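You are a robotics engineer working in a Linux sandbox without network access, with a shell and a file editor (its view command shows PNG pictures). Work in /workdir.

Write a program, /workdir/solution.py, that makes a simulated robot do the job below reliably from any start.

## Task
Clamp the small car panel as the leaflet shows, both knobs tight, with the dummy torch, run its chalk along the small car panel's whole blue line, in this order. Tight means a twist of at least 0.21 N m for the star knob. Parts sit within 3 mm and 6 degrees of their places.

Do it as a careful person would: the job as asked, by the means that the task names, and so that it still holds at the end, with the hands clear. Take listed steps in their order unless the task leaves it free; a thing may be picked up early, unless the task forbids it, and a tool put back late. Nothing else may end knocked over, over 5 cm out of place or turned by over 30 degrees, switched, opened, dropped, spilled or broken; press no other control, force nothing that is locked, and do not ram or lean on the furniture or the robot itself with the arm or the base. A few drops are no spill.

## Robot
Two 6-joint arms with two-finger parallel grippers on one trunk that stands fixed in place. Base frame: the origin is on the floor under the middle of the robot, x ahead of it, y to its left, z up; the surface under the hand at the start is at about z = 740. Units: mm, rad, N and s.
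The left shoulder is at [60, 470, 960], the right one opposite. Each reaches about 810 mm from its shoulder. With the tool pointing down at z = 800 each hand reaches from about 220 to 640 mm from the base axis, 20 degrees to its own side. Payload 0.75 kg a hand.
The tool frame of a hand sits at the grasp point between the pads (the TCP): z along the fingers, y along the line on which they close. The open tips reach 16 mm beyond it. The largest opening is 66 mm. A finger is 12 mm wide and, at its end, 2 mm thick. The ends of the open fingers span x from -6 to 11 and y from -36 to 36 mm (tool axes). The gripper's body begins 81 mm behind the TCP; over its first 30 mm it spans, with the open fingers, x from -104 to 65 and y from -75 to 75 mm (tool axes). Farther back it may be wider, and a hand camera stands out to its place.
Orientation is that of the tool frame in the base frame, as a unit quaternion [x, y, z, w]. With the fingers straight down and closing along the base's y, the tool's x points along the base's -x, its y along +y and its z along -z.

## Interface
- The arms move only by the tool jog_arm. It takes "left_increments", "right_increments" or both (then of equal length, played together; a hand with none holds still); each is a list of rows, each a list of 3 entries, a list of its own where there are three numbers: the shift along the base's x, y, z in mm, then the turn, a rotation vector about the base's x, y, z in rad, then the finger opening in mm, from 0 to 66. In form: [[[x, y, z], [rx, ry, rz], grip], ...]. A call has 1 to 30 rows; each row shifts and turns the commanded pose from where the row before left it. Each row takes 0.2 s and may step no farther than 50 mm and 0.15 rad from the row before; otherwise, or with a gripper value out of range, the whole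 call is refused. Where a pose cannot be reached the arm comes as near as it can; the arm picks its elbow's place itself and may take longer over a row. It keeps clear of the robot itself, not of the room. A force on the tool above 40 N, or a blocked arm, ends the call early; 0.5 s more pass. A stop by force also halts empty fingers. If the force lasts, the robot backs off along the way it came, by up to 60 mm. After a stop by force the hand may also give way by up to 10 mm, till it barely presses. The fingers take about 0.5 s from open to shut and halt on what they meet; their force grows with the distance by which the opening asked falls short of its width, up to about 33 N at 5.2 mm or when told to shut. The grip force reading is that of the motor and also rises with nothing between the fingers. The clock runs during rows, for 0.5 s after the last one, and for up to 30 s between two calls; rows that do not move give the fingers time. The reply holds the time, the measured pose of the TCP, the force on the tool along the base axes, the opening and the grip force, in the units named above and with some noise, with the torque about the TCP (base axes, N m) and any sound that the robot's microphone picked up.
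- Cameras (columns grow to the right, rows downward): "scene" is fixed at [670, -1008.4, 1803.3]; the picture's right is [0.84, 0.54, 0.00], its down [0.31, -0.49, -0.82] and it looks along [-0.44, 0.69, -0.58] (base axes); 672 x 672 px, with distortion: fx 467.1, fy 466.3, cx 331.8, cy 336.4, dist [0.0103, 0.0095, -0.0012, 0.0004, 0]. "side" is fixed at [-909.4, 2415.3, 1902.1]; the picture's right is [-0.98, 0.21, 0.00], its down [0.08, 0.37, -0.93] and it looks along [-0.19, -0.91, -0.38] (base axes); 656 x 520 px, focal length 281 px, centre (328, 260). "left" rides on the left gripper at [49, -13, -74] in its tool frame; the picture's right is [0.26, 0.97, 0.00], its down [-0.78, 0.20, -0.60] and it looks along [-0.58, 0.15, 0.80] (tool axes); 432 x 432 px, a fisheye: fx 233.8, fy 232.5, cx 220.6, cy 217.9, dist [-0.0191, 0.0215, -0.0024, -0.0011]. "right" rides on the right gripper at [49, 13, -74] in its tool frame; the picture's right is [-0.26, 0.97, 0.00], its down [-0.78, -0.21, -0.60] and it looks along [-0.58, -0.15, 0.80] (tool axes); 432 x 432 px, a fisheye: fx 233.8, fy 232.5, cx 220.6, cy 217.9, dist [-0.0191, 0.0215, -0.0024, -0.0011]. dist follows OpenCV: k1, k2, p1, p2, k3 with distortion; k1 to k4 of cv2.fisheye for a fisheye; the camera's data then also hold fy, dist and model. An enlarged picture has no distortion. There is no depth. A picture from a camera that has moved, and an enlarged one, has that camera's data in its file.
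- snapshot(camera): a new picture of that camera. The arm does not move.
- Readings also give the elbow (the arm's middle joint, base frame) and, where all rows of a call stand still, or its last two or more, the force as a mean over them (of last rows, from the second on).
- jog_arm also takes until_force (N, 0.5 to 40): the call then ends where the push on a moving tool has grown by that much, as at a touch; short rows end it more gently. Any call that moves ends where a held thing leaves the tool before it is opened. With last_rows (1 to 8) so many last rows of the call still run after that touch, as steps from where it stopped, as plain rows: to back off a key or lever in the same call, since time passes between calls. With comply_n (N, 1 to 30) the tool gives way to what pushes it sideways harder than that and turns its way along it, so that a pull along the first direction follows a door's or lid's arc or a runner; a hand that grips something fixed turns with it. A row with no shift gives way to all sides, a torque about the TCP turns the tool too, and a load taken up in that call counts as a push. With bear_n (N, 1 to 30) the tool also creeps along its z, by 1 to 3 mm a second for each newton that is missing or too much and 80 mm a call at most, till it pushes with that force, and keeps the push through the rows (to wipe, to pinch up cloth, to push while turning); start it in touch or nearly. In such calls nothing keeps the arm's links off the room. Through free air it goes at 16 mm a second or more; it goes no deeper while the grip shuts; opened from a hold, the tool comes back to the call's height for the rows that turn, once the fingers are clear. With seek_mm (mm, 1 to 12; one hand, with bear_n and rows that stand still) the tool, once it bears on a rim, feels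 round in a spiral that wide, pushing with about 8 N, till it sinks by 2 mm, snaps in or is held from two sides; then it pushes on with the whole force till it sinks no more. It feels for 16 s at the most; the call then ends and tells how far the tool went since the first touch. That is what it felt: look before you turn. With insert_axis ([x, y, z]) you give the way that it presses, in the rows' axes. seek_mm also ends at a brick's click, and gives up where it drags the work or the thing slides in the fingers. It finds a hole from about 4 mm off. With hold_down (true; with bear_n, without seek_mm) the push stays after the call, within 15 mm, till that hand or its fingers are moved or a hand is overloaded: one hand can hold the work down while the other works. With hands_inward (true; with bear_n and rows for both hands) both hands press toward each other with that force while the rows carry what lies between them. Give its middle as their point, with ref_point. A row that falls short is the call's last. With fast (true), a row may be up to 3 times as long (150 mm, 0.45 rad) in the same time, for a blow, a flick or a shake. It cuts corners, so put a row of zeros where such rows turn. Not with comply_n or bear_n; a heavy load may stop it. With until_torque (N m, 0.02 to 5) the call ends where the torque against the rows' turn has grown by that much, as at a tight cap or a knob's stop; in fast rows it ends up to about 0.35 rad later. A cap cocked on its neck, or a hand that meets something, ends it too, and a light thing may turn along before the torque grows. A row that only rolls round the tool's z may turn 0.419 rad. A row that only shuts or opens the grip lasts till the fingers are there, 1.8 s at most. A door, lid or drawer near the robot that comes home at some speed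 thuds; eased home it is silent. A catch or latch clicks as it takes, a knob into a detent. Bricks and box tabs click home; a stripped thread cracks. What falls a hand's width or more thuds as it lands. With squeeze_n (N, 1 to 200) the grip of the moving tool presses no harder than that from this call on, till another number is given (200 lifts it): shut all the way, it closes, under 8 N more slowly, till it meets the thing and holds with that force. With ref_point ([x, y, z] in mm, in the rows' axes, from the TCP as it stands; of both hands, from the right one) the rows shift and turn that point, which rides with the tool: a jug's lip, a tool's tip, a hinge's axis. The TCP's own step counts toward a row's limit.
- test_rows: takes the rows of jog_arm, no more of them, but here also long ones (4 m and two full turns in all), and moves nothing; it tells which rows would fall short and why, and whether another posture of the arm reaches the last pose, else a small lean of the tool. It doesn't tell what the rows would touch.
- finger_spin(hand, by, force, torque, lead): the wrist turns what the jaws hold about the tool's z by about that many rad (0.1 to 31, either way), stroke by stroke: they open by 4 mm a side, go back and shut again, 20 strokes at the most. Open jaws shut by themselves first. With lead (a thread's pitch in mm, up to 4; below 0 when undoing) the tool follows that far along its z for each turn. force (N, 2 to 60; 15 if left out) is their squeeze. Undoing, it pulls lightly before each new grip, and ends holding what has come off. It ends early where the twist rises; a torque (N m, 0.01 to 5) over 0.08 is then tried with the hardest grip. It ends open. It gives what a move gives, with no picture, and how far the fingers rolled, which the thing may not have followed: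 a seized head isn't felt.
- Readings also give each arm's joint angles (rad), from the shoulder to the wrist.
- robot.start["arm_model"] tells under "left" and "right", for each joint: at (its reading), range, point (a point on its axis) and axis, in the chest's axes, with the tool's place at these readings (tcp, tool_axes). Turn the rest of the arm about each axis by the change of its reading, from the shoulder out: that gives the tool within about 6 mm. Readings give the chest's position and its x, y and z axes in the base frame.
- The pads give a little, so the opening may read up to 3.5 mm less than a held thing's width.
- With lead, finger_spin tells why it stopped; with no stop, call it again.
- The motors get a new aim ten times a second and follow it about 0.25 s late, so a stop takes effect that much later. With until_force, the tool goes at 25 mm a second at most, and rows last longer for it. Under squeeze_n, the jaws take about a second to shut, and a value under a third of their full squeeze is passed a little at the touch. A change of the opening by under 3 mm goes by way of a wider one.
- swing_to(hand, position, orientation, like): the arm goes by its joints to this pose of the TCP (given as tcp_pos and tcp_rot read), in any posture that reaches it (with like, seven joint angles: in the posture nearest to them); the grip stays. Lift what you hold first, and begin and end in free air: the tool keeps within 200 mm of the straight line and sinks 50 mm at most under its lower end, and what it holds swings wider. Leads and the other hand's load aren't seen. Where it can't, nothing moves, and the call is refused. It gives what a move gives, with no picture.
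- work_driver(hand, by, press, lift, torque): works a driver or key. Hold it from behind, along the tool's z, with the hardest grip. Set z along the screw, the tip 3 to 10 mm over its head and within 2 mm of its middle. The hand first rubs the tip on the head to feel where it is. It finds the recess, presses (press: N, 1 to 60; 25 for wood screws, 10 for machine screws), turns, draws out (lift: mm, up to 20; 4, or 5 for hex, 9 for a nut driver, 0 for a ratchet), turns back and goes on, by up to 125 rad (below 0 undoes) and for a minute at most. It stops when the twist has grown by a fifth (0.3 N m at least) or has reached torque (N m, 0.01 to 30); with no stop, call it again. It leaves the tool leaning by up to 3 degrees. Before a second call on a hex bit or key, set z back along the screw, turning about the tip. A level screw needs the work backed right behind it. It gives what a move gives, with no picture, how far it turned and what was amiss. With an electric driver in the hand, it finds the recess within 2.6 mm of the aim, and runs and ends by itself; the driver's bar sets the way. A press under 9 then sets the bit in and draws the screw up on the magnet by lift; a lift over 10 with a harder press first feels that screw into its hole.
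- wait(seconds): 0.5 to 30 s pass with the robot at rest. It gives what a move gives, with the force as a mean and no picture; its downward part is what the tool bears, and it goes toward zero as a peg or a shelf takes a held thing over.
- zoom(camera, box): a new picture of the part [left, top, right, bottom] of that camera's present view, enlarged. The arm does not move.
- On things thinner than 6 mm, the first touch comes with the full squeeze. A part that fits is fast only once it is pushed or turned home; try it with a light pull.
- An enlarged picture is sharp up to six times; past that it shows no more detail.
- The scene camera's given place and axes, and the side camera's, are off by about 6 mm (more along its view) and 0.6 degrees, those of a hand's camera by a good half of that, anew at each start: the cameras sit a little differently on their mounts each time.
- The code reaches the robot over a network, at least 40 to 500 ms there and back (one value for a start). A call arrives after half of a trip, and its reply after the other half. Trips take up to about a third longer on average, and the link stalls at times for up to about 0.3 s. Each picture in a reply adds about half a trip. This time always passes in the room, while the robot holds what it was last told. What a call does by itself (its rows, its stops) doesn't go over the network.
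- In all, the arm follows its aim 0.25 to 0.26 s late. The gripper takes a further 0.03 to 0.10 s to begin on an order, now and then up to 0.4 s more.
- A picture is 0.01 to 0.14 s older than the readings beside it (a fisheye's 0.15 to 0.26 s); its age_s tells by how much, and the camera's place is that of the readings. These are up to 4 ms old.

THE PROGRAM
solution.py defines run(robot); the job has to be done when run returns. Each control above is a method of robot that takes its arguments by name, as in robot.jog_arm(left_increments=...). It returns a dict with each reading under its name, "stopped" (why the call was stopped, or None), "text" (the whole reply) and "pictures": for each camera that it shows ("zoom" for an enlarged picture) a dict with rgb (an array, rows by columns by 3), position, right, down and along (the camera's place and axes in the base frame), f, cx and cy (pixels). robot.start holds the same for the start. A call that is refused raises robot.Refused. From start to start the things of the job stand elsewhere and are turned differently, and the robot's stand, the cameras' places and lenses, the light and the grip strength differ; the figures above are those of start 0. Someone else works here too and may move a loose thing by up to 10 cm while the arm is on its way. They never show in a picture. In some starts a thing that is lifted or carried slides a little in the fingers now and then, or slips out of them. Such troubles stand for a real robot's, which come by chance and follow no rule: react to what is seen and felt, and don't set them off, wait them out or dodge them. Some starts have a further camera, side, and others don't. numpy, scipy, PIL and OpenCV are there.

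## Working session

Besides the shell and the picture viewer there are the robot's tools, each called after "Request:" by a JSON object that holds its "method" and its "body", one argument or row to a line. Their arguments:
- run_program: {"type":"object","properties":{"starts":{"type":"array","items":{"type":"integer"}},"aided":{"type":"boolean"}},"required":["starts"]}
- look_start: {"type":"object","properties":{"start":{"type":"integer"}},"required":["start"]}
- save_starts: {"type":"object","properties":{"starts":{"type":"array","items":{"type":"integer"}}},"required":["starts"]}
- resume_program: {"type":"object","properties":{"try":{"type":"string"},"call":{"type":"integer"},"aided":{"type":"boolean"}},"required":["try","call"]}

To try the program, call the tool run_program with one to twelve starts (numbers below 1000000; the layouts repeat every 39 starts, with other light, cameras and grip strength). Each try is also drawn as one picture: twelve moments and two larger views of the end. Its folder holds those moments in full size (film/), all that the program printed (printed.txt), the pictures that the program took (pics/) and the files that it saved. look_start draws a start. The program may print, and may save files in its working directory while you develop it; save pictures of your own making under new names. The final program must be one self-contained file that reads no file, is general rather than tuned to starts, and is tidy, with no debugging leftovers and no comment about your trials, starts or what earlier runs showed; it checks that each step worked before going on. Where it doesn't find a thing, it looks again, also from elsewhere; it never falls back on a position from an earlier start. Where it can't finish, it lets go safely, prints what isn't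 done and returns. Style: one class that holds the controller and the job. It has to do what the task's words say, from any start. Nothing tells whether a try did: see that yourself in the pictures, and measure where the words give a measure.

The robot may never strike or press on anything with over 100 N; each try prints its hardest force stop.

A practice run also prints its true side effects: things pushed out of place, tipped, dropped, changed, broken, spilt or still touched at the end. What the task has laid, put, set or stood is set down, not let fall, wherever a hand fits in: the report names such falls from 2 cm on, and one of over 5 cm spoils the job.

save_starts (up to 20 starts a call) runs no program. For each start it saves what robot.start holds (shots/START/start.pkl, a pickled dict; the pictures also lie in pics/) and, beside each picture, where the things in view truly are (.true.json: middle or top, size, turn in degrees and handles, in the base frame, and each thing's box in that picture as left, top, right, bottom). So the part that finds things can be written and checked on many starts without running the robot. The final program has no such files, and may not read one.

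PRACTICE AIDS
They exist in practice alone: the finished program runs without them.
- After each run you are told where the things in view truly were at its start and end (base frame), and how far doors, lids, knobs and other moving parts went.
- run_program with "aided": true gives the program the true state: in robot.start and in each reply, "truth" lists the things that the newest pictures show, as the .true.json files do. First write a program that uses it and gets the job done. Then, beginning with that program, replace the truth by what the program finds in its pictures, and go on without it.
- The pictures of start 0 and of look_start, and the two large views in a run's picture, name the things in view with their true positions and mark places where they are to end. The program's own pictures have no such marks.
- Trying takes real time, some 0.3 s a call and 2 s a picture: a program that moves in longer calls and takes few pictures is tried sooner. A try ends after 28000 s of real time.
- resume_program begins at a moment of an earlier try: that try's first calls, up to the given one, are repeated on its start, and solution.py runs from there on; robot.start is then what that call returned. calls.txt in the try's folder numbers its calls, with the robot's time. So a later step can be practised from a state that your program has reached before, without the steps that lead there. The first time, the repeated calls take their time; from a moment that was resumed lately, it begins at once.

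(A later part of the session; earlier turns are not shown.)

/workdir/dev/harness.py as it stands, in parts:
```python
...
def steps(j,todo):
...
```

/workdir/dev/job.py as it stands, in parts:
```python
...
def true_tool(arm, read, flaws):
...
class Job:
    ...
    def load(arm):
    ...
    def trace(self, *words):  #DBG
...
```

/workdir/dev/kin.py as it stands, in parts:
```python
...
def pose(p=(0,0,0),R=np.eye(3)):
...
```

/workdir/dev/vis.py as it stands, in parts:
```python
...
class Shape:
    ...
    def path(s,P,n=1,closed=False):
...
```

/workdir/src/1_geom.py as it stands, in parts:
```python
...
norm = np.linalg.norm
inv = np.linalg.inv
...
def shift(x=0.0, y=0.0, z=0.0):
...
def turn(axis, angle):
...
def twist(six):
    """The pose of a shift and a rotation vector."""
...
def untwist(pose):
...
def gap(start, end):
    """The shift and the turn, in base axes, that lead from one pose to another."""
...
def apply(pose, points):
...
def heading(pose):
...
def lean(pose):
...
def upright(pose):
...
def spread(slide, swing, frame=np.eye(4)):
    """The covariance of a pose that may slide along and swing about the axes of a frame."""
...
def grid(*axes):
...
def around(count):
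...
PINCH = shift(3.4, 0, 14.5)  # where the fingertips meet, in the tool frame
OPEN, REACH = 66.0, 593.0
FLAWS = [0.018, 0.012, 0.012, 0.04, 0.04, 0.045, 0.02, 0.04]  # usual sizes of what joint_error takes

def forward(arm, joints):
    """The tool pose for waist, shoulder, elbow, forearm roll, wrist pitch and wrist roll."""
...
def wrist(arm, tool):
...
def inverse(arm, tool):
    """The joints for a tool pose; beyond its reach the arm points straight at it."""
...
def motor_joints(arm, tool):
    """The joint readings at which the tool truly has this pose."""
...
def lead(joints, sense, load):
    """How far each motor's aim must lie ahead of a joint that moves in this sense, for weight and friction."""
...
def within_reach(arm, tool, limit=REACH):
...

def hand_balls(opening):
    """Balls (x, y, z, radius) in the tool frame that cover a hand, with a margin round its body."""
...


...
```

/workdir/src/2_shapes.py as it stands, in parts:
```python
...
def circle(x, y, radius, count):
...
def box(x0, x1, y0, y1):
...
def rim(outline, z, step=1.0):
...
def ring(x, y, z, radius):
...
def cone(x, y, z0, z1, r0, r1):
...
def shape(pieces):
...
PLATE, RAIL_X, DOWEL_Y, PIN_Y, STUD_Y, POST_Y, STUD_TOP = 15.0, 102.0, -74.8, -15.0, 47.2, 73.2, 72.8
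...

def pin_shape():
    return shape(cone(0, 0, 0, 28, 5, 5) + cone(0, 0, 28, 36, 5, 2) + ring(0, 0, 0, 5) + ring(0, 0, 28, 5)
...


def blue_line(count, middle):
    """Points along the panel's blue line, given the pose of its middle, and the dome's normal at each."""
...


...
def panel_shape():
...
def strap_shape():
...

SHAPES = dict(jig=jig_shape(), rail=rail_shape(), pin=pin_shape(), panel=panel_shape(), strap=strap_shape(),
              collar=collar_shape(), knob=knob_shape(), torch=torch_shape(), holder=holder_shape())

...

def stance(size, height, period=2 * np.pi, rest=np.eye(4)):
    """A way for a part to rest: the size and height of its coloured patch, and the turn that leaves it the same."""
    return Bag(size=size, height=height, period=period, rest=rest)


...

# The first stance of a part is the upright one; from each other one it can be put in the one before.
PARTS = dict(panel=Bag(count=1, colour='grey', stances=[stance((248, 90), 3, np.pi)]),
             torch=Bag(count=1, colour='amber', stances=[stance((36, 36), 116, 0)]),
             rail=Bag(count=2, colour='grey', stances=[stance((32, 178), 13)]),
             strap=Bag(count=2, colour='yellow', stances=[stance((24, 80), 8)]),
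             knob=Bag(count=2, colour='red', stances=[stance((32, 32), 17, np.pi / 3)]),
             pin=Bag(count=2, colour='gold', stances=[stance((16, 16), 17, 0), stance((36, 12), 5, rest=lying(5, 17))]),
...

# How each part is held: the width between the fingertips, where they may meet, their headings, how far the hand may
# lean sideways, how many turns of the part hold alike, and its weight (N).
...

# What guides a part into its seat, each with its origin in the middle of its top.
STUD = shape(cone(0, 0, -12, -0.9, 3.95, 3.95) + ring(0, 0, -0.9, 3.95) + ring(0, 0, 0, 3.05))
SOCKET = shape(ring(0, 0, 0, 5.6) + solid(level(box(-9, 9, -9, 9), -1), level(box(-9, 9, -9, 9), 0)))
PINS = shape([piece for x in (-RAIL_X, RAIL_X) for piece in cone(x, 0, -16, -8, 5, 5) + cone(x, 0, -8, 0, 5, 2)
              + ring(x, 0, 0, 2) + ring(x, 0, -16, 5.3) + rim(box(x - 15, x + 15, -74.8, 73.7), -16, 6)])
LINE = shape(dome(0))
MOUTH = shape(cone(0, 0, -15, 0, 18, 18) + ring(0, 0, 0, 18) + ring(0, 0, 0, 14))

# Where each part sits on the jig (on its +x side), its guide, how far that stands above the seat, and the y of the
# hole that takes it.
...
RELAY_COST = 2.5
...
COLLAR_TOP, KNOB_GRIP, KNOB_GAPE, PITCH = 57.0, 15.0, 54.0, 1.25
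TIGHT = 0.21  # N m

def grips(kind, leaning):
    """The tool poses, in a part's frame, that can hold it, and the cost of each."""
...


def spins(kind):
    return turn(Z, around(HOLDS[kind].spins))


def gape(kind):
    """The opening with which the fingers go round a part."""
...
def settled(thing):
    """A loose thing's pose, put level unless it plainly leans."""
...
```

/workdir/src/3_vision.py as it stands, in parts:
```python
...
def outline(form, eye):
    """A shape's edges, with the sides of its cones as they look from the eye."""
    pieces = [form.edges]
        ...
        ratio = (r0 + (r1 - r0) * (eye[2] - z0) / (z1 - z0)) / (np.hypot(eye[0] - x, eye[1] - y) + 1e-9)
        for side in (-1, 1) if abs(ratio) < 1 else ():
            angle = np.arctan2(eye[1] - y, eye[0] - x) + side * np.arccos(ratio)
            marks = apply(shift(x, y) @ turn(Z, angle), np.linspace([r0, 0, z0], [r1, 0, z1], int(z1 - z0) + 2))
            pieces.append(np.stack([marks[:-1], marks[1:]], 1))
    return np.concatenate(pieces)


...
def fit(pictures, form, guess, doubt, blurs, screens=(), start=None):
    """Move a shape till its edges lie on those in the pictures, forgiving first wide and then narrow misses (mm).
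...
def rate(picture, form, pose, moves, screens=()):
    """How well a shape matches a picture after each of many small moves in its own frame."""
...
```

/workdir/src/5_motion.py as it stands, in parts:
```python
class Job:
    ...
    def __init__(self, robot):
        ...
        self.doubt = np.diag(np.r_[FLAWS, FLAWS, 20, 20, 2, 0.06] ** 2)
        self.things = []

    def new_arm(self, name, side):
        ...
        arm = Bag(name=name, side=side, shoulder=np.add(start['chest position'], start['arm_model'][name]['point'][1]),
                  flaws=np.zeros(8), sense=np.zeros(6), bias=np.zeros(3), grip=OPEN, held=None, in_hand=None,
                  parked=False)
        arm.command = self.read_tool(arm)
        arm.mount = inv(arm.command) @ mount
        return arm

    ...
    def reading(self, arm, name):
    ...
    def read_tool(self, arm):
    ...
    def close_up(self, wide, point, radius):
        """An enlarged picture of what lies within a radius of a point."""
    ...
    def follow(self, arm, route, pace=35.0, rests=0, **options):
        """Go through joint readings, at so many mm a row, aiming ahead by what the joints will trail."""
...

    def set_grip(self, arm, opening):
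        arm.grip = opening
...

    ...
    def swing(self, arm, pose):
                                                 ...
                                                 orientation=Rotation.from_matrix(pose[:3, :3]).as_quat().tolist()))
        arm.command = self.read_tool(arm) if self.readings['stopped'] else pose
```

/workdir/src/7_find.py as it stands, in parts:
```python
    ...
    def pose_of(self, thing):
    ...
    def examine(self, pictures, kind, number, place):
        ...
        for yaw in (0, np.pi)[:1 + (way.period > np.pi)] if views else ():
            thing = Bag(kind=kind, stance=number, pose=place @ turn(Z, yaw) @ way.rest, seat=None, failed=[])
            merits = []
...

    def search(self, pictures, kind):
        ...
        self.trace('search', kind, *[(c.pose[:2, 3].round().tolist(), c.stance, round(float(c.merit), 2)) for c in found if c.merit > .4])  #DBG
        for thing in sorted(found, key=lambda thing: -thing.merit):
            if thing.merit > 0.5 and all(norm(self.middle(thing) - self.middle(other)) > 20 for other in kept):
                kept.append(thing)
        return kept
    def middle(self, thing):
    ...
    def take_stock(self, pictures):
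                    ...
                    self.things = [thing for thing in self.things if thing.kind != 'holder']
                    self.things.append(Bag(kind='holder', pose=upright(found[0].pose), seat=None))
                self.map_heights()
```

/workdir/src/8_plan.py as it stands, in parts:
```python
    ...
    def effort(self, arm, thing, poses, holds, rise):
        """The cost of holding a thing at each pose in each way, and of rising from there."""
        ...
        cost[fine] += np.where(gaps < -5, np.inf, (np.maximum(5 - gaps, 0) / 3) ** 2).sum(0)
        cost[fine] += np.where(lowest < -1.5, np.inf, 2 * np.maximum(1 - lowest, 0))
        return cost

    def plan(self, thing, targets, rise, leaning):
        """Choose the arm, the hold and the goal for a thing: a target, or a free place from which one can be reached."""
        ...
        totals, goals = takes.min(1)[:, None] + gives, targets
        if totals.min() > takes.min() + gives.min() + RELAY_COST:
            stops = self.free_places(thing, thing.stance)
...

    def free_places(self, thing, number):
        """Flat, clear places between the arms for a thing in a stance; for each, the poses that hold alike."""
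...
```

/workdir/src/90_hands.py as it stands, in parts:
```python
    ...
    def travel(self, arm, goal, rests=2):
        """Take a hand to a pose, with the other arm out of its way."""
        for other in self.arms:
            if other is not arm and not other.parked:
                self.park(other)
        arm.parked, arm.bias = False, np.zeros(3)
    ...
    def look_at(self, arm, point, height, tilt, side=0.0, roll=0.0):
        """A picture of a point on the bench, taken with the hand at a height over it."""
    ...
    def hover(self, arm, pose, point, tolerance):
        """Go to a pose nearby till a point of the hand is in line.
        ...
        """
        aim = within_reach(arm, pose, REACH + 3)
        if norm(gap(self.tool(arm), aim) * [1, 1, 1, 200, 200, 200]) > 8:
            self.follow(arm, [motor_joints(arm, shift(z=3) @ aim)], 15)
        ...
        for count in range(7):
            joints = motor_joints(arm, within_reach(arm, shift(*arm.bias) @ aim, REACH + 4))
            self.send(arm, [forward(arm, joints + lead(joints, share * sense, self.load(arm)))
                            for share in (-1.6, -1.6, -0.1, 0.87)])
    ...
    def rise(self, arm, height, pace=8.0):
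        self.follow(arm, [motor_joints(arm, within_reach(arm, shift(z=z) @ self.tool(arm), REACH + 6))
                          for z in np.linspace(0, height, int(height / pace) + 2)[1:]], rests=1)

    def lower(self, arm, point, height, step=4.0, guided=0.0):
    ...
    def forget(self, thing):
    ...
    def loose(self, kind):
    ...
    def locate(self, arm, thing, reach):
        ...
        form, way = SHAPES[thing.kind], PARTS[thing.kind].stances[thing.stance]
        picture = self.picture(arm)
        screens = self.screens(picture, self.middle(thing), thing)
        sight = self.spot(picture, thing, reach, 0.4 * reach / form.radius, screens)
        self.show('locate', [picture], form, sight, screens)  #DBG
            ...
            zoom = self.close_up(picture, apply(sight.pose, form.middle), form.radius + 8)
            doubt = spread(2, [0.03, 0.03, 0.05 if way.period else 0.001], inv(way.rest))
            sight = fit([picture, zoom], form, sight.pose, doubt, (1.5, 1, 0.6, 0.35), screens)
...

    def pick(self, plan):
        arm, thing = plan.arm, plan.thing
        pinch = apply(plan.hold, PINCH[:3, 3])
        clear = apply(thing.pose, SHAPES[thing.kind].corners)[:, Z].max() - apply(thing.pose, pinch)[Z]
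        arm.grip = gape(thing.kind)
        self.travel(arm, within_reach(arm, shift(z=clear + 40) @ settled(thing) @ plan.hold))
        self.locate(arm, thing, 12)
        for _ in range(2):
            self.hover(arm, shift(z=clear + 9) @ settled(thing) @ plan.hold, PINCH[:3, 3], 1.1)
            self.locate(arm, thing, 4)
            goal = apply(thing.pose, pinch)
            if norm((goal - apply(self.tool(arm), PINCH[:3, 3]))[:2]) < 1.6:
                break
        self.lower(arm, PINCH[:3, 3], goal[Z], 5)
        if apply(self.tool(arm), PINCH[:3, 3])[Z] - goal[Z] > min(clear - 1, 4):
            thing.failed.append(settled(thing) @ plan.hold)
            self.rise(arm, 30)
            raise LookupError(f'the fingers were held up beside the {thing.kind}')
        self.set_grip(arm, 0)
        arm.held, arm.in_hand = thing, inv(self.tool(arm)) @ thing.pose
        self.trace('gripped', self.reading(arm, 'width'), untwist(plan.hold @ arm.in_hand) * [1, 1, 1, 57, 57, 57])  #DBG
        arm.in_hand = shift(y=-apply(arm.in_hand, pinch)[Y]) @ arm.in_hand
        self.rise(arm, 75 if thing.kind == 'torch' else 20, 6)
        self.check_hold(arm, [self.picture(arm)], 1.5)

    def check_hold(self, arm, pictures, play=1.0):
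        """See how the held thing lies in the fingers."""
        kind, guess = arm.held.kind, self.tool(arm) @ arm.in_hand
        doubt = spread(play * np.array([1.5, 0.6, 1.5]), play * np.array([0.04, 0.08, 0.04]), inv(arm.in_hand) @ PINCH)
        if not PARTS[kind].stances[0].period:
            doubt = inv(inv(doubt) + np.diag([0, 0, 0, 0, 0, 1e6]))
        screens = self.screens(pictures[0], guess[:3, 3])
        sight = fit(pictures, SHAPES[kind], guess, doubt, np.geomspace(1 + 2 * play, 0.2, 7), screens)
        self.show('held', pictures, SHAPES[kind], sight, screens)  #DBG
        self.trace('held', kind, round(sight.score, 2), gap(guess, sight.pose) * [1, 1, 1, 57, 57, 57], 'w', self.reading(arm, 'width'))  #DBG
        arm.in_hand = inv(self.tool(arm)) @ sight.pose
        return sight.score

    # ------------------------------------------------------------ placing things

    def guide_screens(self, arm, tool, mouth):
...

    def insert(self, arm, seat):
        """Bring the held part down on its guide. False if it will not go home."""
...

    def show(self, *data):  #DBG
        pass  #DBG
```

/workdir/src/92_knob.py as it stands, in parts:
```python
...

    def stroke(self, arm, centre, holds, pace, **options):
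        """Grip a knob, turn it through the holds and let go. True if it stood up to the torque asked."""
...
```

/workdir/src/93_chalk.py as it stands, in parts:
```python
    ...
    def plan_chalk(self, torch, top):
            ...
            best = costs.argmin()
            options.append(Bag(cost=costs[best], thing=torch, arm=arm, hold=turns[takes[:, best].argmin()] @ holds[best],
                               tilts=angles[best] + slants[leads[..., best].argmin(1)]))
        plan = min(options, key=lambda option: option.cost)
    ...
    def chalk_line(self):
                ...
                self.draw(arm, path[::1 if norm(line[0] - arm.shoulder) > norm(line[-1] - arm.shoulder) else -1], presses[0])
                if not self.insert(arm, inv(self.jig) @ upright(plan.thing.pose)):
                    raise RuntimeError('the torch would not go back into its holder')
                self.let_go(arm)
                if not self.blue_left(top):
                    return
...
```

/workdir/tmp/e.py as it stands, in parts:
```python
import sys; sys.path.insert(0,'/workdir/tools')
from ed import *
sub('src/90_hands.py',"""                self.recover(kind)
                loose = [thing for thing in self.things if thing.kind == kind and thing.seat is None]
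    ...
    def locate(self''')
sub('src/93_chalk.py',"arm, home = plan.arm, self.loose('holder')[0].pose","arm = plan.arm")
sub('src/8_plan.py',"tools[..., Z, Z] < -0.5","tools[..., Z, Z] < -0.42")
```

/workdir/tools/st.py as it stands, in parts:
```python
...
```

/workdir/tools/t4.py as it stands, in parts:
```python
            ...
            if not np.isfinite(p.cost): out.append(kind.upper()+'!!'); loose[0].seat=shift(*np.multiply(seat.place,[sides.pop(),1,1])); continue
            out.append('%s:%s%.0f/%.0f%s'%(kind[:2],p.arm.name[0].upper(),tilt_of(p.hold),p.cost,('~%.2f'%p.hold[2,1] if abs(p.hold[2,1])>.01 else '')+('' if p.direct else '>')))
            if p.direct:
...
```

View /workdir/tmp/a.png

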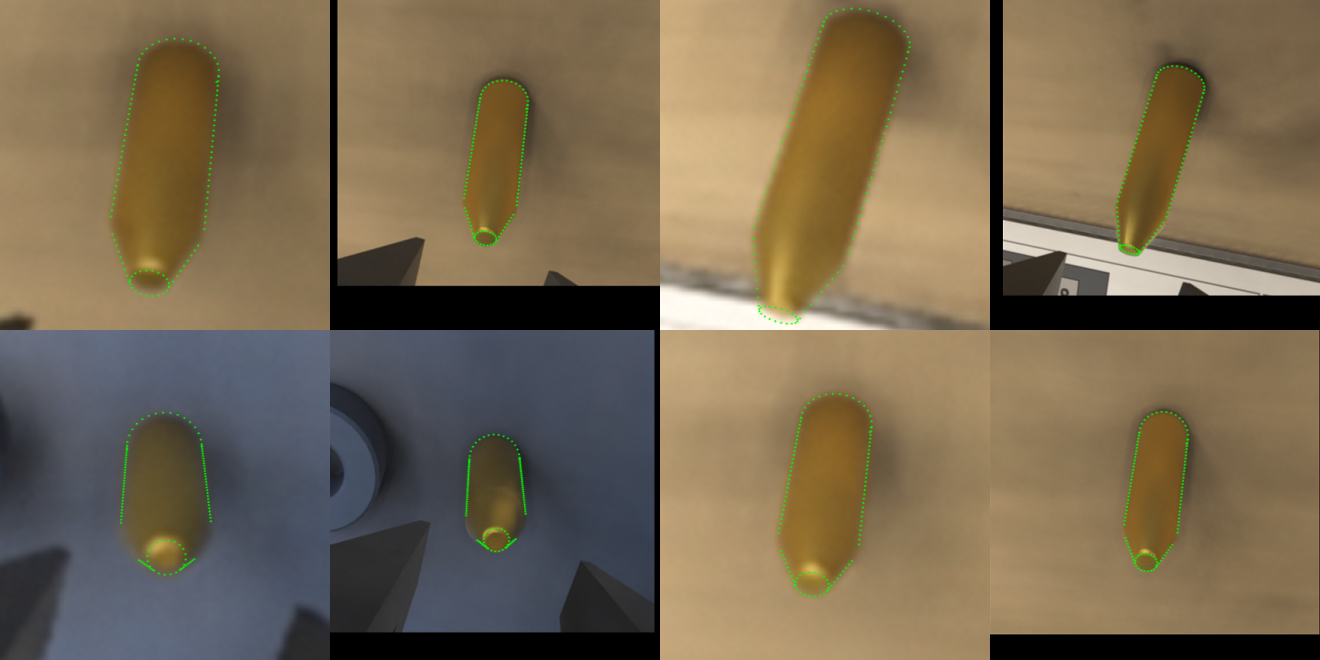

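```bash
cd /workdir/tools && cat > /tmp/e1.py <<'E'
import sys; sys.path.insert(0,'/workdir/tools')
from ed import *
sub('src/1_geom.py','''def hand_balls(opening):''','''def tipped(arm, tool, point, limit):
    """A tool pose, tipped a little about one of its points if that brings the wrist within a limit."""
    pivot, place = apply(tool, point), wrist(arm, tool)
    axis = np.cross(place, arm.shoulder - pivot) / norm(place)
    angle = np.clip((norm(place) - limit) / norm(axis), 0, 0.1)
    return within_reach(arm, shift(*pivot) @ twist(np.r_[0, 0, 0, angle * axis / norm(axis)]) @ shift(*-pivot) @ tool,
                        limit + 2)


def hand_balls(opening):''')
sub('src/3_vision.py','''        for side in (-1, 1) if abs(ratio) < 1 else ():
            angle = np.arctan2(eye[1] - y, eye[0] - x) + side * np.arccos(ratio)
            marks = apply(shift(x, y) @ turn(Z, angle), np.linspace([r0, 0, z0], [r1, 0, z1], int(z1 - z0) + 2))
            pieces.append(np.stack([marks[:-1], marks[1:]], 1))
''','''        frame = shift(x, y) @ turn(Z, np.arctan2(eye[1] - y, eye[0] - x))
        flank = np.linspace([r0, 0, z0], [r1, 0, z1], int(z1 - z0) + 2)
        lines = [apply(frame @ turn(Z, side * np.arccos(ratio)), flank) for side in (-1, 1) if abs(ratio) < 1]
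        if r0 > r1:
            lines.append(apply(frame @ turn(Z, np.linspace(0.5, 1.5, 17) * np.pi), flank[0]))
        pieces += [np.stack([line[:-1], line[1:]], 1) for line in lines]
''','with the sides of its cones as','with the flanks and shoulders of its cones as')
cut('src/2_shapes.py','def pin_shape','def blue_line','''def pin(x, foot, top, radius):
    """What shows of a pin above a rim of some radius."""
    return (cone(x, 0, foot, top - 8, 5, 5) + cone(x, 0, top - 8, top, 5, 2) + ring(x, 0, foot, radius)
            + ring(x, 0, top, 2))


''')
sub('src/2_shapes.py','pin=pin_shape(), panel=panel_shape(), strap=strap_shape(),\n              collar','pin=shape(pin(0, 0, 36, 5)), panel=panel_shape(), strap=strap_shape(),\n              collar')
cut('src/2_shapes.py','# How each part is held','# What guides','''# How each part is held: the width between the fingertips, where they may meet, their headings, how far out of square
# they may come at it, how many turns of the part hold alike, the axis about which it is taken not to turn in the
# fingers, and its weight (N).
ACROSS = [np.pi / 2, -np.pi / 2]
HOLDS = {kind: Bag(**dict(zip(('width', 'points', 'yaws', 'slant', 'spins', 'steady', 'weight'), row))) for kind, *row in (
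    ('panel', 56, [(x, 0, 26) for x in (0, -35, 35)], [0], 0.2, 2, [], 1.5),
    ('torch', 25, [(0, 0, 105)], [0], 0, 24, [Z], 0.7),
    ('rail', 30, [(0, y, 12) for y in (3, -20, 26)], ACROSS, 0.3, 1, [Y], 2.7),
    ('strap', 24, [(0, y, 7) for y in (3, -17, 23)], ACROSS, 0.3, 1, [Y], 0.6),
    ('knob', 32, [(0, 0, 16)], [0], 0, 24, [], 0.2),
    ('pin', 10, [(0, 0, 22.5)], [0], 0, 24, [Z], 0.2),
    ('collar', 22, [(0, 0, 5)], [0], 0, 24, [Z], 0.2))}

''')
cut('src/2_shapes.py','PINS = shape','LINE = ','''PINS = shape([piece for x in (-RAIL_X, RAIL_X)
              for piece in pin(x, -16, 0, 5.3) + rim(box(x - 15, x + 15, -74.8, 73.7), -16, 6)])
PIN_HEAD = shape(pin(0, 20, 36, 5.3))
''')
cut('src/2_shapes.py','# Where each part sits','RELAY_COST','''# Where each part sits on the jig (on its +x side), its guide, how far that stands above the seat, the height from
# which the part slides home by itself, and the y of the hole that takes the guide.
SEATS = dict(rail=Bag(place=(RAIL_X, -0.8, PLATE), guide=STUD, entry=STUD_TOP - PLATE, slide=6, hole=48),
             pin=Bag(place=(RAIL_X, PIN_Y, PLATE), guide=SOCKET, entry=20, slide=10, hole=0),
             panel=Bag(place=(0, PIN_Y, 35), guide=PINS, entry=16, slide=5, hole=0),
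             strap=Bag(place=(RAIL_X, 45.6, 37), guide=STUD, entry=STUD_TOP - 37, slide=6, hole=1.6),
             collar=Bag(place=(RAIL_X, STUD_Y, 49), guide=STUD, entry=STUD_TOP - 49, slide=11, hole=0),
             knob=Bag(place=(RAIL_X, STUD_Y, 64.5), guide=STUD, entry=STUD_TOP - 64.5, slide=3.5, hole=0),
             torch=Bag(guide=MOUTH, entry=60, slide=12, hole=0))
''')
cut('src/2_shapes.py','def grips','def spins','''def grips(kind, slanting):
    """The tool poses, in a part's frame, that can take it, and the cost of each.

    Those of the first row are square to the part. With the others it swings square as the fingers shut.
    """
    hold = HOLDS[kind]
    slants = hold.slant * np.array([0, -0.5, 0.5, -1, 1] if slanting and hold.slant else [0])
    skew, side = np.array(grid(slants, slants))[..., None]
    index, yaw, tilt = grid(range(len(hold.points)), hold.yaws, around(80))
    poses = shift(*np.array(hold.points)[index].T) @ turn(Z, yaw + skew) @ turn(X, side) @ turn(Y, np.pi - tilt)
    return poses @ inv(PINCH), 0.5 * hold.weight * (index > 0) + (side / 0.12) ** 2 + (skew / 0.12) ** 2


''')
cut('src/8_plan.py','    def plan(self','    def free_places','''    def plan(self, thing, targets, rise, slanting):
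        """Choose the arm, the hold and the goal for a thing: a target, or a free place from which one can be reached."""
        ways, extra = grips(thing.kind, slanting)
        holds, ways = ways[0], spins(thing.kind)[:, None, None] @ ways
        takes = np.array([self.effort(arm, thing, settled(thing), ways.reshape(-1, 4, 4), 30) for arm in self.arms])
        takes = (takes.reshape(2, -1, *extra.shape) + extra).reshape(2, -1, len(holds))
        gives = 2 * np.array([self.effort(arm, thing, targets, holds, rise) for arm in self.arms])
        totals, goals = takes.min(1)[:, None] + gives, targets
        for number in {thing.stance, PARTS[thing.kind].stances[thing.stance].better}:
            if totals.min() <= takes.min() + gives.min() + RELAY_COST:
                break
            stops = self.free_places(thing, number)
            rests = np.full((2, *stops.shape[:2], len(holds)), np.inf)
            for side, arm in enumerate(self.arms):
                some = np.union1d(np.argsort(takes[side].min(0))[:30], np.argsort(gives[side].min(0) + extra[0])[:30])
                rests[side][..., some] = self.effort(arm, thing, stops, holds[some], 30)
            onward = (rests.min(2) + gives.min(1)[:, None] + extra[0]).min((0, 2))
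            relayed = takes.min(1)[:, None, None] + rests + onward[:, None, None] + RELAY_COST
            totals = np.concatenate([totals, relayed.reshape(2, -1, len(holds))], 1)
            goals = np.concatenate([goals, stops.reshape(-1, 4, 4)])
        side, goal, hold = np.unravel_index(totals.argmin(), totals.shape)
        spin, way = np.unravel_index(takes[side, :, hold].argmin(), ways.shape[:2])
        return Bag(cost=totals.min(), thing=thing, arm=self.arms[side], take=ways[spin, way, hold], hold=ways[spin, 0, hold],
                   goal=goals[goal] @ holds[hold] @ inv(ways[spin, 0, hold]), direct=goal < len(targets))

''')
sub('src/8_plan.py','''        cost[fine] += np.where(lowest < -1.5, np.inf, 2 * np.maximum(1 - lowest, 0))
''','''        cost[fine] += np.where(lowest < -1.5, np.inf, 2 * np.maximum(1 - lowest, 0))
        for tool in self.failures:
            cost += 3.0 * (norm((tools - tool) * [1, 1, 1, 0.02], axis=(-1, -2)) < 0.6)
''')
sub('src/2_shapes.py','''def stance(size, height, period=2 * np.pi, rest=np.eye(4)):
    """A way for a part to rest: the size and height of its coloured patch, and the turn that leaves it the same."""
    return Bag(size=size, height=height, period=period, rest=rest)
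''','''def stance(size, height, period=2 * np.pi, rest=np.eye(4), better=0):
    """A way for a part to rest.

    It has the size and height of the part's coloured patch, the turn that leaves it the same, its pose on the ground,
    and the number of the better stance into which one hold can bring it.
    """
    return Bag(size=size, height=height, period=period, rest=rest, better=better)
''','# The first stance of a part is the upright one; from each other one it can be put in the one before.','# The first stance of a part is the upright one.')
sub('src/7_find.py',', seat=None, failed=[])',', seat=None)',
'''        for thing in sorted(found, key=lambda thing: -thing.merit):
            if thing.merit > 0.5 and all(norm(self.middle(thing) - self.middle(other)) > 20 for other in kept):
''','''        known = [thing for thing in self.things if thing.kind == kind]
        for thing in sorted(found, key=lambda thing: -thing.merit):
            if thing.merit > 0.5 and all(norm(self.middle(thing) - self.middle(other)) > 20 for other in known + kept):
''')
sub('src/5_motion.py','        self.things = []\n','        self.things, self.failures = [], []\n',
'''held=None, in_hand=None,
                  parked=False)''','''held=None, in_hand=None,
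                  taken=None, parked=False)''',
'''                arm.command = self.read_tool(arm)
                break
''','''                joints = inverse(arm, self.read_tool(arm))
                arm.command = forward(arm, joints + lead(joints, SAGGED, 0))
                break
''',
'''    def set_grip(self''','''    def pause(self):
        self.readings.update(self.robot.wait(seconds=0.5))

    def set_grip(self''')
sub('src/1_geom.py','''FLAWS = [''','''SAGGED = np.array([0, 1, 1, 0, 0, 0])  # the sense in which the joints go when an arm sinks
FLAWS = [''')

H='src/90_hands.py'
sub(H,'''        aim = within_reach(arm, pose, REACH + 3)
        if norm(gap''','''        aim = tipped(arm, pose, point, REACH)
        if norm(gap''',
'''within_reach(arm, shift(*arm.bias) @ aim, REACH + 4))
            self.send''','''tipped(arm, shift(*arm.bias) @ aim, point, REACH + 3))
            self.send''',
'''        picture = self.picture(arm)
        screens = self.screens(picture, self.middle(thing), thing)
        sight = self.spot''','''        self.pause()
        picture = self.picture(arm)
        screens = self.screens(picture, self.middle(thing), thing)
        sight = self.spot''',
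'''spread(2, [0.03, 0.03, 0.05''','''spread([2, 2, 0.3], [0.03, 0.03, 0.05''')
cut(H,'    def pick(self','    # ------------------------------------------------------------ placing things','''    def pick(self, plan):
        arm, thing = plan.arm, plan.thing
        pinch = apply(plan.take, PINCH[:3, 3])
        clear = apply(thing.pose, SHAPES[thing.kind].corners)[:, Z].max() - apply(thing.pose, pinch)[Z]
        over = clear + 9 + gape(thing.kind) / 2 * abs((thing.pose @ plan.take)[Z, Y])
        arm.grip = gape(thing.kind)
        self.travel(arm, within_reach(arm, shift(z=over + 30) @ settled(thing) @ plan.take))
        self.locate(arm, thing, 12)
        for _ in range(3):
            self.hover(arm, shift(z=over) @ settled(thing) @ plan.take, PINCH[:3, 3], 1.1)
            self.locate(arm, thing, 4)
            goal = apply(thing.pose, pinch)
            if norm((goal - apply(self.tool(arm), PINCH[:3, 3]))[:2]) < 2:
                break
        self.lower(arm, PINCH[:3, 3], goal[Z], 5)
        if apply(self.tool(arm), PINCH[:3, 3])[Z] - goal[Z] > min(clear - 1, 4):
            self.failures.append(self.tool(arm))
            self.rise(arm, 30)
            raise LookupError(f'the fingers were held up beside the {thing.kind}')
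        self.set_grip(arm, 0)
        offset = apply(inv(self.tool(arm) @ PINCH), goal) * [1, 0, 1]
        arm.held, arm.in_hand = thing, shift(*offset) @ inv(plan.hold)
        arm.taken = arm.in_hand
        self.trace('gripped', self.reading(arm, 'width'), apply(inv(self.tool(arm) @ PINCH), goal))  #DBG
        self.rise(arm, 75 if thing.kind == 'torch' else 20, 6)
        self.check_hold(arm, [self.picture(arm)])

    def check_hold(self, arm, pictures):
        """See how the held thing lies in the fingers. It may have swung or slid since it was taken."""
        kind, tool = arm.held.kind, self.tool(arm)
        firmness = inv(spread([1.5, 0.6, 1.5], [0.03, 0.1, 0.03], inv(arm.taken) @ PINCH))
        for axis in HOLDS[kind].steady:
            firmness[3 + axis, 3 + axis] += 1e6
        screens = self.screens(pictures[0], apply(tool, arm.in_hand[:3, 3]))
        starts = [shift(z=slide) @ tool @ PINCH @ turn(Y, swing) @ inv(PINCH) @ arm.in_hand
                  for slide, swing in ((0, 0), (-4, 0), (3, 0), (0, -0.13), (0, 0.13))] + [tool @ arm.taken]
        sights = [fit(pictures, SHAPES[kind], tool @ arm.taken, inv(firmness), np.geomspace(2.5, 0.2, 6), screens, start)
                  for start in starts]
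        sight = max(sights, key=lambda one: one.found * (1 - 0.4 / one.score))
        self.show('held', pictures, SHAPES[kind], sight, screens)  #DBG
        self.trace('held', kind, round(sight.score, 2), untwist(inv(tool @ PINCH) @ sight.pose @ inv(arm.taken) @ PINCH) * [1, 1, 1, 57, 57, 57], 'w', self.reading(arm, 'width'), [s is sight for s in sights].index(True))  #DBG
        arm.in_hand = inv(tool) @ sight.pose

''')
cut(H,'    def insert(self','    def show(self','''    def put_aside(self, arm):
        """Set the held thing down on the handiest free place."""
        places = self.free_places(arm.held, 0).reshape(-1, 4, 4)
        costs = self.effort(arm, arm.held, places, inv(arm.in_hand)[None], 30)
        self.set_down(arm, places[costs.argmin()] if np.isfinite(costs).any() else settled(arm.held))

    def insert(self, arm, seat):
        """Bring the held part down on its guide and let go. Raises LookupError if it will not go home."""
        thing, fitting = arm.held, SEATS[arm.held.kind]
        hole, entry = np.array([0, fitting.hole, 0]), fitting.entry
        mouth = shift(*apply(seat, hole) + [0, 0, entry])
        above = self.jig @ shift(z=entry + 20) @ seat @ inv(arm.in_hand)
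        self.travel(arm, self.vantage(arm, above, fitting.guide, self.jig @ mouth))
        seen, ray = self.sight_guide(arm, fitting.guide, self.jig @ mouth)
        home = aim = seen @ inv(mouth) @ seat
        offsets, height = [(0, 0)] * 2 + list(circle(0, 0, 1.6, 6)[[0, 2, 4, 1, 3, 5]]), entry + 6
        for _ in range(11):
            point = apply(arm.in_hand, hole)
            self.hover(arm, shift(z=height) @ aim @ inv(arm.in_hand), point, 0.7 if height > entry else 2)
            self.lower(arm, point, home[Z, 3] - 4, guided=entry - 1)
            self.check_hold(arm, [self.picture(arm)])
            miss = inv(home) @ self.tool(arm) @ arm.in_hand
            x, y, height = apply(miss, hole) - hole
            self.trace('inserted', arm.held.kind, apply(miss, hole) - hole, untwist(miss)[3:] * 57, 'entry', round(entry, 1))  #DBG
            if max(height, miss[Z, 3]) < fitting.slide:
                return self.let_go(arm)
            if height > entry - 5:
                home, height = shift(*ray * np.clip(height - entry, -2.5, 2.5)) @ home, entry + 5
                aim, offsets = shift(*offsets[0]) @ home, offsets[1:] + offsets[:1]
            else:
                aim, height = home @ shift(x / 2, y / 2), height + 3
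        self.failures.append(home @ inv(arm.in_hand))
        self.rise(arm, entry + 20 - height, 4)
        self.put_aside(arm)
        raise LookupError(f'the {thing.kind} would not go home')

    def inspect(self, arm, thing):
        """Raise LookupError unless a part that has been let go is seen in its seat, from here or from elsewhere."""
        form, seat = PIN_HEAD if thing.kind == 'pin' else SHAPES[thing.kind], self.pose_of(thing)
        for roll in (None, 1.2, -1.2):
            picture = self.picture(arm) if roll is None else self.look_at(arm, seat[:3, 3], 130, 0.2, roll=roll)
            screens = self.screens(picture, self.middle(thing), thing)
            if form.radius < 30:
                picture = self.close_up(picture, apply(seat, form.middle), 30)
            x, y, yaw = grid(*[np.linspace(-4, 4, 17)] * 2, around(36)[:6 if thing.kind == 'knob' else 1])
            moves = shift(x, y) @ turn(Z, yaw)
            guess = seat @ moves[rate(picture, form, seat, moves, screens).argmax()]
            sight = fit([picture], form, guess, spread([1.5, 1.5, 0.5], 0.02), (1.5, 1, 0.5, 0.3), screens)
            self.show('part', [picture], form, sight, screens)  #DBG
            self.trace('inspect', thing.kind, round(sight.score, 2), gap(seat, sight.pose) * [1, 1, 1, 57, 57, 57])  #DBG
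            if sight.score > 0.48 and lean(sight.pose) < 0.06 and norm(gap(seat, sight.pose)[:3]) < 5.5:
                return
        self.forget(thing)
        self.clue = arm, seat[:3, 3]
        raise LookupError(f'the {thing.kind} is not in its seat')

    def choose(self, things, targets, rise):
        for slanting in (False, True):
            plan = min((self.plan(thing, targets, rise, slanting) for thing in things), key=lambda plan: plan.cost)
            if plan.cost < 8 or not HOLDS[plan.thing.kind].slant:
                break
        if not np.isfinite(plan.cost):
            raise RuntimeError(f'no hand can bring the {plan.thing.kind} to its place')
        self.trace('== plan', plan.thing.kind, plan.arm.name, round(plan.cost, 1), 'tilt', round(np.degrees(-np.arcsin(plan.hold[2, 0]))), (untwist(plan.take @ inv(plan.hold))[3:] * 57).round().tolist(), plan.thing.pose[:3, 3], plan.thing.stance, plan.goal[:3, 3], plan.direct)  #DBG
        return plan

    def persist(self, step, *details):
        """Do a step, beginning it anew whenever a thing is not where it should be."""
        for _ in range(8):
            try:
                return step(*details)
            except LookupError as trouble:
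                print(f'{trouble}; trying again')
        raise RuntimeError('a step went wrong again and again')

    def mount(self, kind):
        """Put one part of a kind in a free seat on the jig."""
        fitting = SEATS[kind]
        seats = [shift(*np.multiply(fitting.place, [side, 1, 1])) for side in (1, -1)[:PARTS[kind].count]]
        taken = [thing.seat[X, 3] for thing in self.things if thing.kind == kind and thing.seat is not None]
        seats = np.concatenate([seat @ spins(kind) for seat in seats if all(abs(seat[X, 3] - x) > 50 for x in taken)])
        for _ in range(5):
            plan = self.choose(self.loose(kind), self.jig @ seats, fitting.entry + 12)
            self.pick(plan)
            if plan.direct:
                seat = upright(inv(self.jig) @ plan.goal)
                self.insert(plan.arm, seat)
                plan.thing.seat = seat
                self.inspect(plan.arm, plan.thing)
                return plan.thing
            self.set_down(plan.arm, plan.goal)
        raise RuntimeError(f'no hand can bring the {kind} to its place')

''')
sub(H,'int(height / pace) + 2)[1:]], rests=1)','int(height / pace) + 2)[1:]], rests=2)',
'''            if other is not arm and not other.parked:
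''','''            if other.jolted or other is not arm and not other.parked:
''')
sub('src/5_motion.py','taken=None, parked=False','taken=None, parked=False, jolted=False',
'arm.command = forward(arm, joints + lead(joints, SAGGED, 0))','arm.command, arm.jolted = forward(arm, joints + lead(joints, SAGGED, 0)), True',
'''        arm.command = self.read_tool(arm) if self.readings['stopped'] else pose
''','''        arm.jolted = bool(self.readings['stopped'])
        arm.command = self.read_tool(arm) if arm.jolted else pose
''')
cut('src/92_knob.py','    def stroke(self',None,'''    def stroke(self, arm, centre, holds, free=None):
        """Grip a knob, turn it through the holds and let go.

        Given the twists of a free turn, go in half steps, stop when it is tight, and give the twists beyond those.
        """
        arc = motor_joints(arm, shift(*centre) @ holds)
        self.follow(arm, arc[:1], 25)
        self.set_grip(arm, 0)
        def st(tag):  #DBG
            self.trace(tag, apply(self.tool(arm), PINCH[:3, 3]) - centre - [0, 0, KNOB_GRIP], round(np.degrees(heading(self.tool(arm) @ inv(holds[0])))), self.reading(arm, 'ft_force'), self.reading(arm, 'ft_torque').tolist(), self.reading(arm, 'width'), [(t['yaw'], t['centre'][2]) for t in self.robot.truth if 'knob' in t['name']])  #DBG
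        st('  shut')  #DBG
        if abs(self.reading(arm, 'width') - HOLDS['knob'].width) > 5:
            self.set_grip(arm, KNOB_GAPE)
            self.rise(arm, 40)
            raise LookupError('the fingers missed the knob')
        twists = []
        if free is None:
            self.follow(arm, arc[1:])
        else:
            for joints, usual in zip((arc[:-1, None] + np.diff(arc, axis=0)[:, None] * [[0.5], [1]]).reshape(-1, 6), free):
                self.follow(arm, [joints])
                twists.append(self.reading(arm, 'ft_torque')[Z] - usual)
                if is_tight(twists):
                    break
            self.trace('  twists', np.round(twists, 2).tolist())  #DBG
        st('  turned')  #DBG
        self.set_grip(arm, KNOB_GAPE)
        if not is_tight(twists):
            self.follow(arm, arc[-2::-1], 40)
        return twists

    def tighten(self, knob):
        """Screw a knob down: feel the first stroke for how it runs free, and the last ones for how it takes hold."""
        knob.pose = self.pose_of(knob)
        arm, holds = self.plan_stroke(knob)
        arm.grip = KNOB_GAPE
        self.travel(arm, shift(*knob.pose[:3, 3] + [0, 0, 22]) @ holds[0])
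        knob.pose = self.inspect(arm, knob)
        self.hover(arm, shift(*knob.pose[:3, 3] + [0, 0, 16]) @ holds[0], PINCH[:3, 3], 2)
        free, thread = None, knob.seat[Z, 3] - COLLAR_TOP
        while thread > -4 * PITCH:
            knob.seat[Z, 3] = COLLAR_TOP + max(thread, 0)
            centre = np.r_[knob.pose[:2, 3], self.jig[Z, 3] + knob.seat[Z, 3]]
            thread -= PITCH * (len(holds) - 1) / 24
            if free is None:
                twists = free = self.stroke(arm, centre, holds, np.zeros(2 * len(holds)))
            else:
                twists = self.stroke(arm, centre, holds, free if thread < PITCH / 2 else None)
            if is_tight(twists):
                self.trace('tight:', arm.name, round(max(twists), 2), 'thread', round(thread, 1))  #DBG
                return self.rise(arm, 40)
        raise RuntimeError('a knob would not come tight')
''')
sub('src/2_shapes.py','''def grips(kind''','''def is_tight(twists):
    """Whether a knob has resisted with well over the twist asked, or with safely more for several steps."""
    return max(twists, default=0) > 1.6 * TIGHT or sum(twist > 1.2 * TIGHT for twist in twists) > 3


def grips(kind''')
sub(H,'''[:3]) < 5.5:
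                return
''','''[:3]) < 5.5:
                return sight.pose
''','"""Raise LookupError unless a part that has been let go is seen in its seat, from here or from elsewhere."""','"""The pose of a mounted part, seen from here or from elsewhere. Raises LookupError if it is not in its seat."""')
sub('src/93_chalk.py','''            options.append(Bag(cost=costs[best], thing=torch, arm=arm, hold=turns[takes[:, best].argmin()] @ holds[best],
''','''            hold = turns[takes[:, best].argmin()] @ holds[best]
            options.append(Bag(cost=costs[best], thing=torch, arm=arm, take=hold, hold=hold,
''','''                if not self.insert(arm, inv(self.jig) @ upright(plan.thing.pose)):
                    raise RuntimeError('the torch would not go back into its holder')
                self.let_go(arm)
''','''                self.insert(arm, inv(self.jig) @ upright(plan.thing.pose))
''')
E
python3 /tmp/e1.py && sh ../build.sh && sed -i "s/('~%.2f'%p.hold\[2,1\] if abs(p.hold\[2,1\])>.01 else '')/(str((untwist(p.take@inv(p.hold))[3:]*57).round().astype(int)) if norm(p.take-p.hold)>.01 else '')/" t4.py && (python3 t4.py 0 1 2 3 4 5 6 7 8 9 > /tmp/a.txt 2>&1 & python3 t4.py 10 11 12 13 14 15 16 17 18 19 > /tmp/b.txt 2>&1; wait; cat /tmp/a.txt /tmp/b.txt | sed "s/'tilt', //g;s/[(),']//g;s/np.int64//g" | cut -c1-330 | head -40)
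```

```text
0 13s ra:L14/0 ra:L-18/3> ra:R18/0 pi:L5/5 pi:L18/7> pi:R0/4 pa:L41/1 st:R27/0 st:L32/0 co:R27/0 co:R18/3> co:L27/0 kn:R23/0 right 3.4 120 34 kn:R27/3> kn:L27/0 left 5.1 120 40
1 25s ra:L9/0 ra:L9/3> ra:L45/1 pi:L27/7> pi:L0/4 pi:L50/12> pi:R18/8 pa:L18/0 st:L36/3 st:R45/3 co:L18/0 co:R41/3 kn:R41/0 left 6.4 60 40 kn:R36/3> kn:L18/0 left 1.7 240 0
2 17s ra:L14/0 ra:L9/3> ra:R32/0 pi:L0/5 pi:L18/9> pi:R14/7 pa:L41/0 st:R41/1 st:R18/3> st:L27/0 co:R32/1 co:R18/3> co:L27/0 kn:L23/0 left 3.7 120 40 kn:R32/0 right 6.3 60 40
3 24s ra:L14/0 ra:L5/4> ra:R27/0 pi:L0/4 pi:L18/9> pi:R9/6 pa:L36/0 st:R32/1 st:R9/3> st:L27/0 co:R32/1 co:R18/3> co:L27/0 kn:L23/0 left 3.4 120 34 kn:R32/0 right 6.2 60 34
4 9s ra:L14/0 ra:L5/3> ra:R32/0 pi:L0/4 pi:R14/6 pa:L27/0 st:R41/1 st:R23/3> st:L18/0 co:L23/0 co:R32/1 kn:R32/0 right 6.2 60 34 kn:R50/4> kn:L18/0 left 3.1 120 29
5 10s ra:L36/1 ra:L45/9[0 0 9]> ra:R41/1 pi:R0/5 pin? pa:L50/2 st:R23/0 st:R9/5> st:L45/2 co:R23/0 co:R14/5> co:L36/2 kn:R23/0 right 3.3 120 34 kn:R23/3> kn:L36/0 left 6.5 60 40
6 11s ra:L18/0 ra:L36/1 pi:L0/4 pi:R14/6 pa:L18/0 st:R41/1 st:R18/3> st:L18/0 co:L18/0 collar? kn:R27/0 right 5.3 120 40 kn:R18/3> kn:L18/0 left 1.5 240 11
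7 9s ra:L9/0 ra:L9/3> ra:R27/0 pi:L0/4 pin? pa:L27/0 st:R-32/2 st:R9/3> st:L18/0 co:L18/0 co:R32/1 kn:R54/7 right 6.1 60 34 knob?
8 19s ra:L-27/2 RAIL!! pi:L23/8 pi:L23/17> pi:R54/15 PANEL!! st:R18/3> st:L18/0 st:R50/3 co:L18/0 co:R41/3 kn:R41/0 right 6.7 60 40 knob?
9 13s ra:L14/0 ra:L-23/4> ra:R41/0 pi:L0/5 pi:L18/9> pi:R14/7 pa:L36/0 st:R41/1 st:R45/5> st:L27/0 co:R32/1 co:R18/3> co:L27/0 kn:L23/0 left 3.7 120 40 kn:R32/0 right 6.2 60 34
10 21s ra:L9/0 ra:L9/3> ra:R32/0 pi:L0/4 pi:L18/7> pi:R0/4 pa:L18/0 st:R9/1 st:R5/3> st:L5/0 co:R23/0 co:L23/0 kn:R36/0 right 3.2 120 29 kn:R50/9 left 1.6 240 6
11 9s ra:L0/1 ra:L5/4> ra:L50/1 pi:L0/4 pi:R27/9 pa:L32/0 st:L18/0 st:R-18/2 co:R32/0 co:R18/3> co:L18/0 kn:L18/0 left 1.5 240 17 kn:R23/0 right 3.6 120 34
12 16s ra:L14/0 ra:L-23/5> ra:R41/1 pi:L0/4 pi:L18/9> pi:R14/6 pa:L32/0 st:L23/0 st:R14/3> st:R41/1 co:R32/1 co:R18/3> co:L23/0 kn:R32/0 right 6.3 60 40 kn:L50/1 left 3.2 120 34
13 14s ra:L14/0 ra:L9/3> ra:R41/0 pi:L5/5 pi:R32/10 pa:L41/1 st:R18/3> st:L27/0 st:R-13/21[-1 17  8]> st:R45/2 co:L27/0 co:R36/2 kn:R41/0 right 6.7 60 46 kn:R18/3> kn:L27/0 left 3.6 120 40
14 9s ra:L14/0 ra:L9/3> ra:R32/0 pi:L0/5 pi:R18/7 pa:L36/0 st:R41/1 st:R9/3> st:L27/0 co:R32/1 co:R32/5> co:L27/0 kn:L23/0 left 3.5 120 34 kn:R45/1 right 6.4 60 40
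15 13s ra:L36/0 ra:L18/3> ra:R18/0 pi:R0/4 pi:L18/7 pa:L50/3 st:R14/0 st:R14/4> st:L45/1 co:R18/0 co:L36/2 kn:R18/0 right 3.1 120 29 kn:R27/3> kn:L41/0 left 6.6 60 40
16 6s ra:L14/0 ra:L9/3> ra:R23/0 pi:L0/5 pi:R5/5 pa:L41/0 st:R27/0 st:R14/3> st:L27/0 co:L27/0 co:R27/0 kn:R27/0 right 4.6 120 40 kn:L41/1 left 4.0 120 40
17 29s ra:L14/0 RAIL!! pi:L0/4 pi:L41/12 pa:L23/0 st:L14/0 st:R18/8> st:L45/6 co:R18/3> co:L18/0 co:R27/5> co:L36/2 kn:L36/0 left 6.1 60 34 kn:R45/1 left 1.5 240 17
18 11s ra:L27/1 ra:L9/5> ra:L54/3 pi:R0/4 pi:R54/17 PANEL!! st:R27/1 st:R5/4> st:L45/1 co:R27/0 co:R18/4> co:L36/2 kn:R18/0 left 3.1 120 29 kn:R27/3> kn:L41/0 left 6.7 60 46
19 22s ra:L14/0 ra:L-23/4> ra:R32/0 pi:L0/4 pi:L18/8> pi:R9/6 pa:L27/0 st:R18/3> st:L18/0 st:R27/5> st:R32/0 co:L27/0 co:R32/0 kn:L18/0 left 3.1 120 29 kn:R27/0 right 5.4 120 40
```

```bash
cd /workdir/tools && cat > t7.py <<'E'
from fittorch import *
np.set_printoptions(precision=1,suppress=True,linewidth=200)
for f in sorted(glob.glob('/workdir/runs/029_*/log.txt')):
    L=[l.split() for l in open(f)]; out=None
    for i,w in enumerate(L):
        if len(w)>2 and w[2]=='gripped':
            if out: print(*out)
            out=None; first=True
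        if len(w)>3 and w[2]=='held' and w[3] in('rail','panel'):
            g=[x for x in (f[:-7]+'dbg/%04d_held.pkl'%(int(w[0])-k) for k in (0,1)) if os.path.exists(x)][0]
            D=pickle.load(open(g,'rb')); p=D['pictures'][0]; tool=true_tool(p.arm,p.read,p.arm.flaws)
            if first: taken=p.arm.in_hand; out=[f.split('/')[3][9:],w[3],apply(inv(taken),PINCH[:3,3]),'tilt %.0f'%np.degrees(np.arcsin(taken[0,2])),'pitch']; first=False
            if len(out)<10: out.append('%.1f'%(57*untwist(inv(tool)@D['sight'].pose@inv(taken))[4]))
    if out: print(*out)
E
python3 t7.py | head -40; cat > t8.py <<'E'
from t4 import *
for s in (8,17,18,5,15):
    j=world(s); o=[]
    for kind,pts in (('rail',[(0,y,12) for y in (-55,-35,0,28)]),('panel',[(x,0,20) for x in(0,35,-35,55,-55)])):
        for sd in [1,-1][:PARTS[kind].count]:
            T=j.jig@shift(*np.multiply(SEATS[kind].place,[sd,1,1])); r=[]
            for p in pts:
                HOLDS[kind].points=[p]; h=grips(kind,0)[0][0]; t=T@h; t=t[t[:,2,2]<-.55]
                r.append(round(min(norm(wrist(a,t),axis=1).min() for a in j.arms)))
            o+=[kind,r]
    print(s,j.jig[:2,3],round(np.degrees(heading(j.jig))),*o)
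print(j.arms[0].shoulder)
E
python3 t8.py
```

```text
1 rail [ 0.   6.  11.6] tilt -7 pitch -0.5 -0.6 -5.4 -10.2 -13.2
1 rail [ 0.   5.3 11.3] tilt -7 pitch -0.4 -0.4
1 rail [-0.   6.1 12.5] tilt -49 pitch 0.4 0.0 -0.2 -0.1
15 rail [ 0.   5.4 11.4] tilt -34 pitch 0.5 0.2 0.1
15 rail [ 0.   6.5 10.8] tilt 0 pitch -0.1 -0.2 3.8 3.1
15 panel [35.1 -0.  25.6] tilt -48 pitch 4.5
15 panel [34.4 -0.2 24.3] tilt -42 pitch 8.2 13.6 13.9
17 rail [ 0.   6.6 11.2] tilt -14 pitch -0.1 0.1 0.1
17 rail [ 0.2 35.6 10.9] tilt 34 pitch -0.2 -0.2 -0.4 -0.6 -0.7
3 rail [-0.   1.2 11. ] tilt -14 pitch -0.3 -0.4 0.0
3 rail [ 0.   3.7 12. ] tilt 20 pitch -0.6 -0.7
3 rail [ 0.   5.8 10.4] tilt -41 pitch 0.3 0.4 0.7
3 panel [ 2.1  0.  24. ] tilt -35 pitch -0.5 -0.6 -1.1 -1.8
4 rail [-0.   5.6 11.7] tilt -14 pitch -0.5 -1.0 -6.1 -10.7 -10.5
4 rail [ 0.   4.5 11.5] tilt -7 pitch -0.1 0.1
4 rail [-0.   5.9 11.2] tilt -28 pitch -0.4 -0.7 -2.7 -4.1 -3.2
5 rail [ 0.   5.3 11.6] tilt -35 pitch -0.2 -0.1 -0.1
5 rail [-0.   6.8 11.6] tilt 27 pitch -0.6 -0.7
5 rail [ 0.   4.3 11.7] tilt -14 pitch 0.1 0.1 0.3
7 rail [ 0.   4.5 11.3] tilt -14 pitch -0.4 -0.3 -2.4 -2.4
7 rail [ 0.   4.3 11.1] tilt -7 pitch -0.5 -1.0
7 rail [-0.   5.3 12.6] tilt -28 pitch 0.1 0.2 0.2 0.1 -0.2
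7 panel [ 1.2  0.  24.7] tilt -27 pitch -0.3 -0.5 -0.9
8 rail [-0.   5.4 12. ] tilt 27 pitch -0.7 -0.6 -1.0
8 rail [-0.   4.5 11.5] tilt -14 pitch -0.4 -0.4
8 rail [-0.1 33.9 12.5] tilt -47 pitch 0.3 0.6 5.4 5.4
8 [620.  81.] 88 rail [531, 514, 485, 462] rail [633, 620, 598, 582] panel [621, 611, 633, 606, 640]
17 [511.  89.] -1 rail [618, 610, 598, 589] rail [442, 431, 413, 400] panel [483, 505, 464, 518, 453]
18 [524.  -9.] 19 rail [623, 607, 581, 560] rail [494, 497, 471, 446] panel [498, 528, 469, 545, 453]
5 [536. -62.] -88 rail [394, 408, 432, 453] rail [505, 515, 532, 547] panel [523, 510, 539, 503, 548]
15 [526. -58.] -95 rail [407, 417, 436, 453] rail [479, 491, 513, 532] panel [499, 480, 519, 470, 531]
[ 60.  470.  960.2]
```

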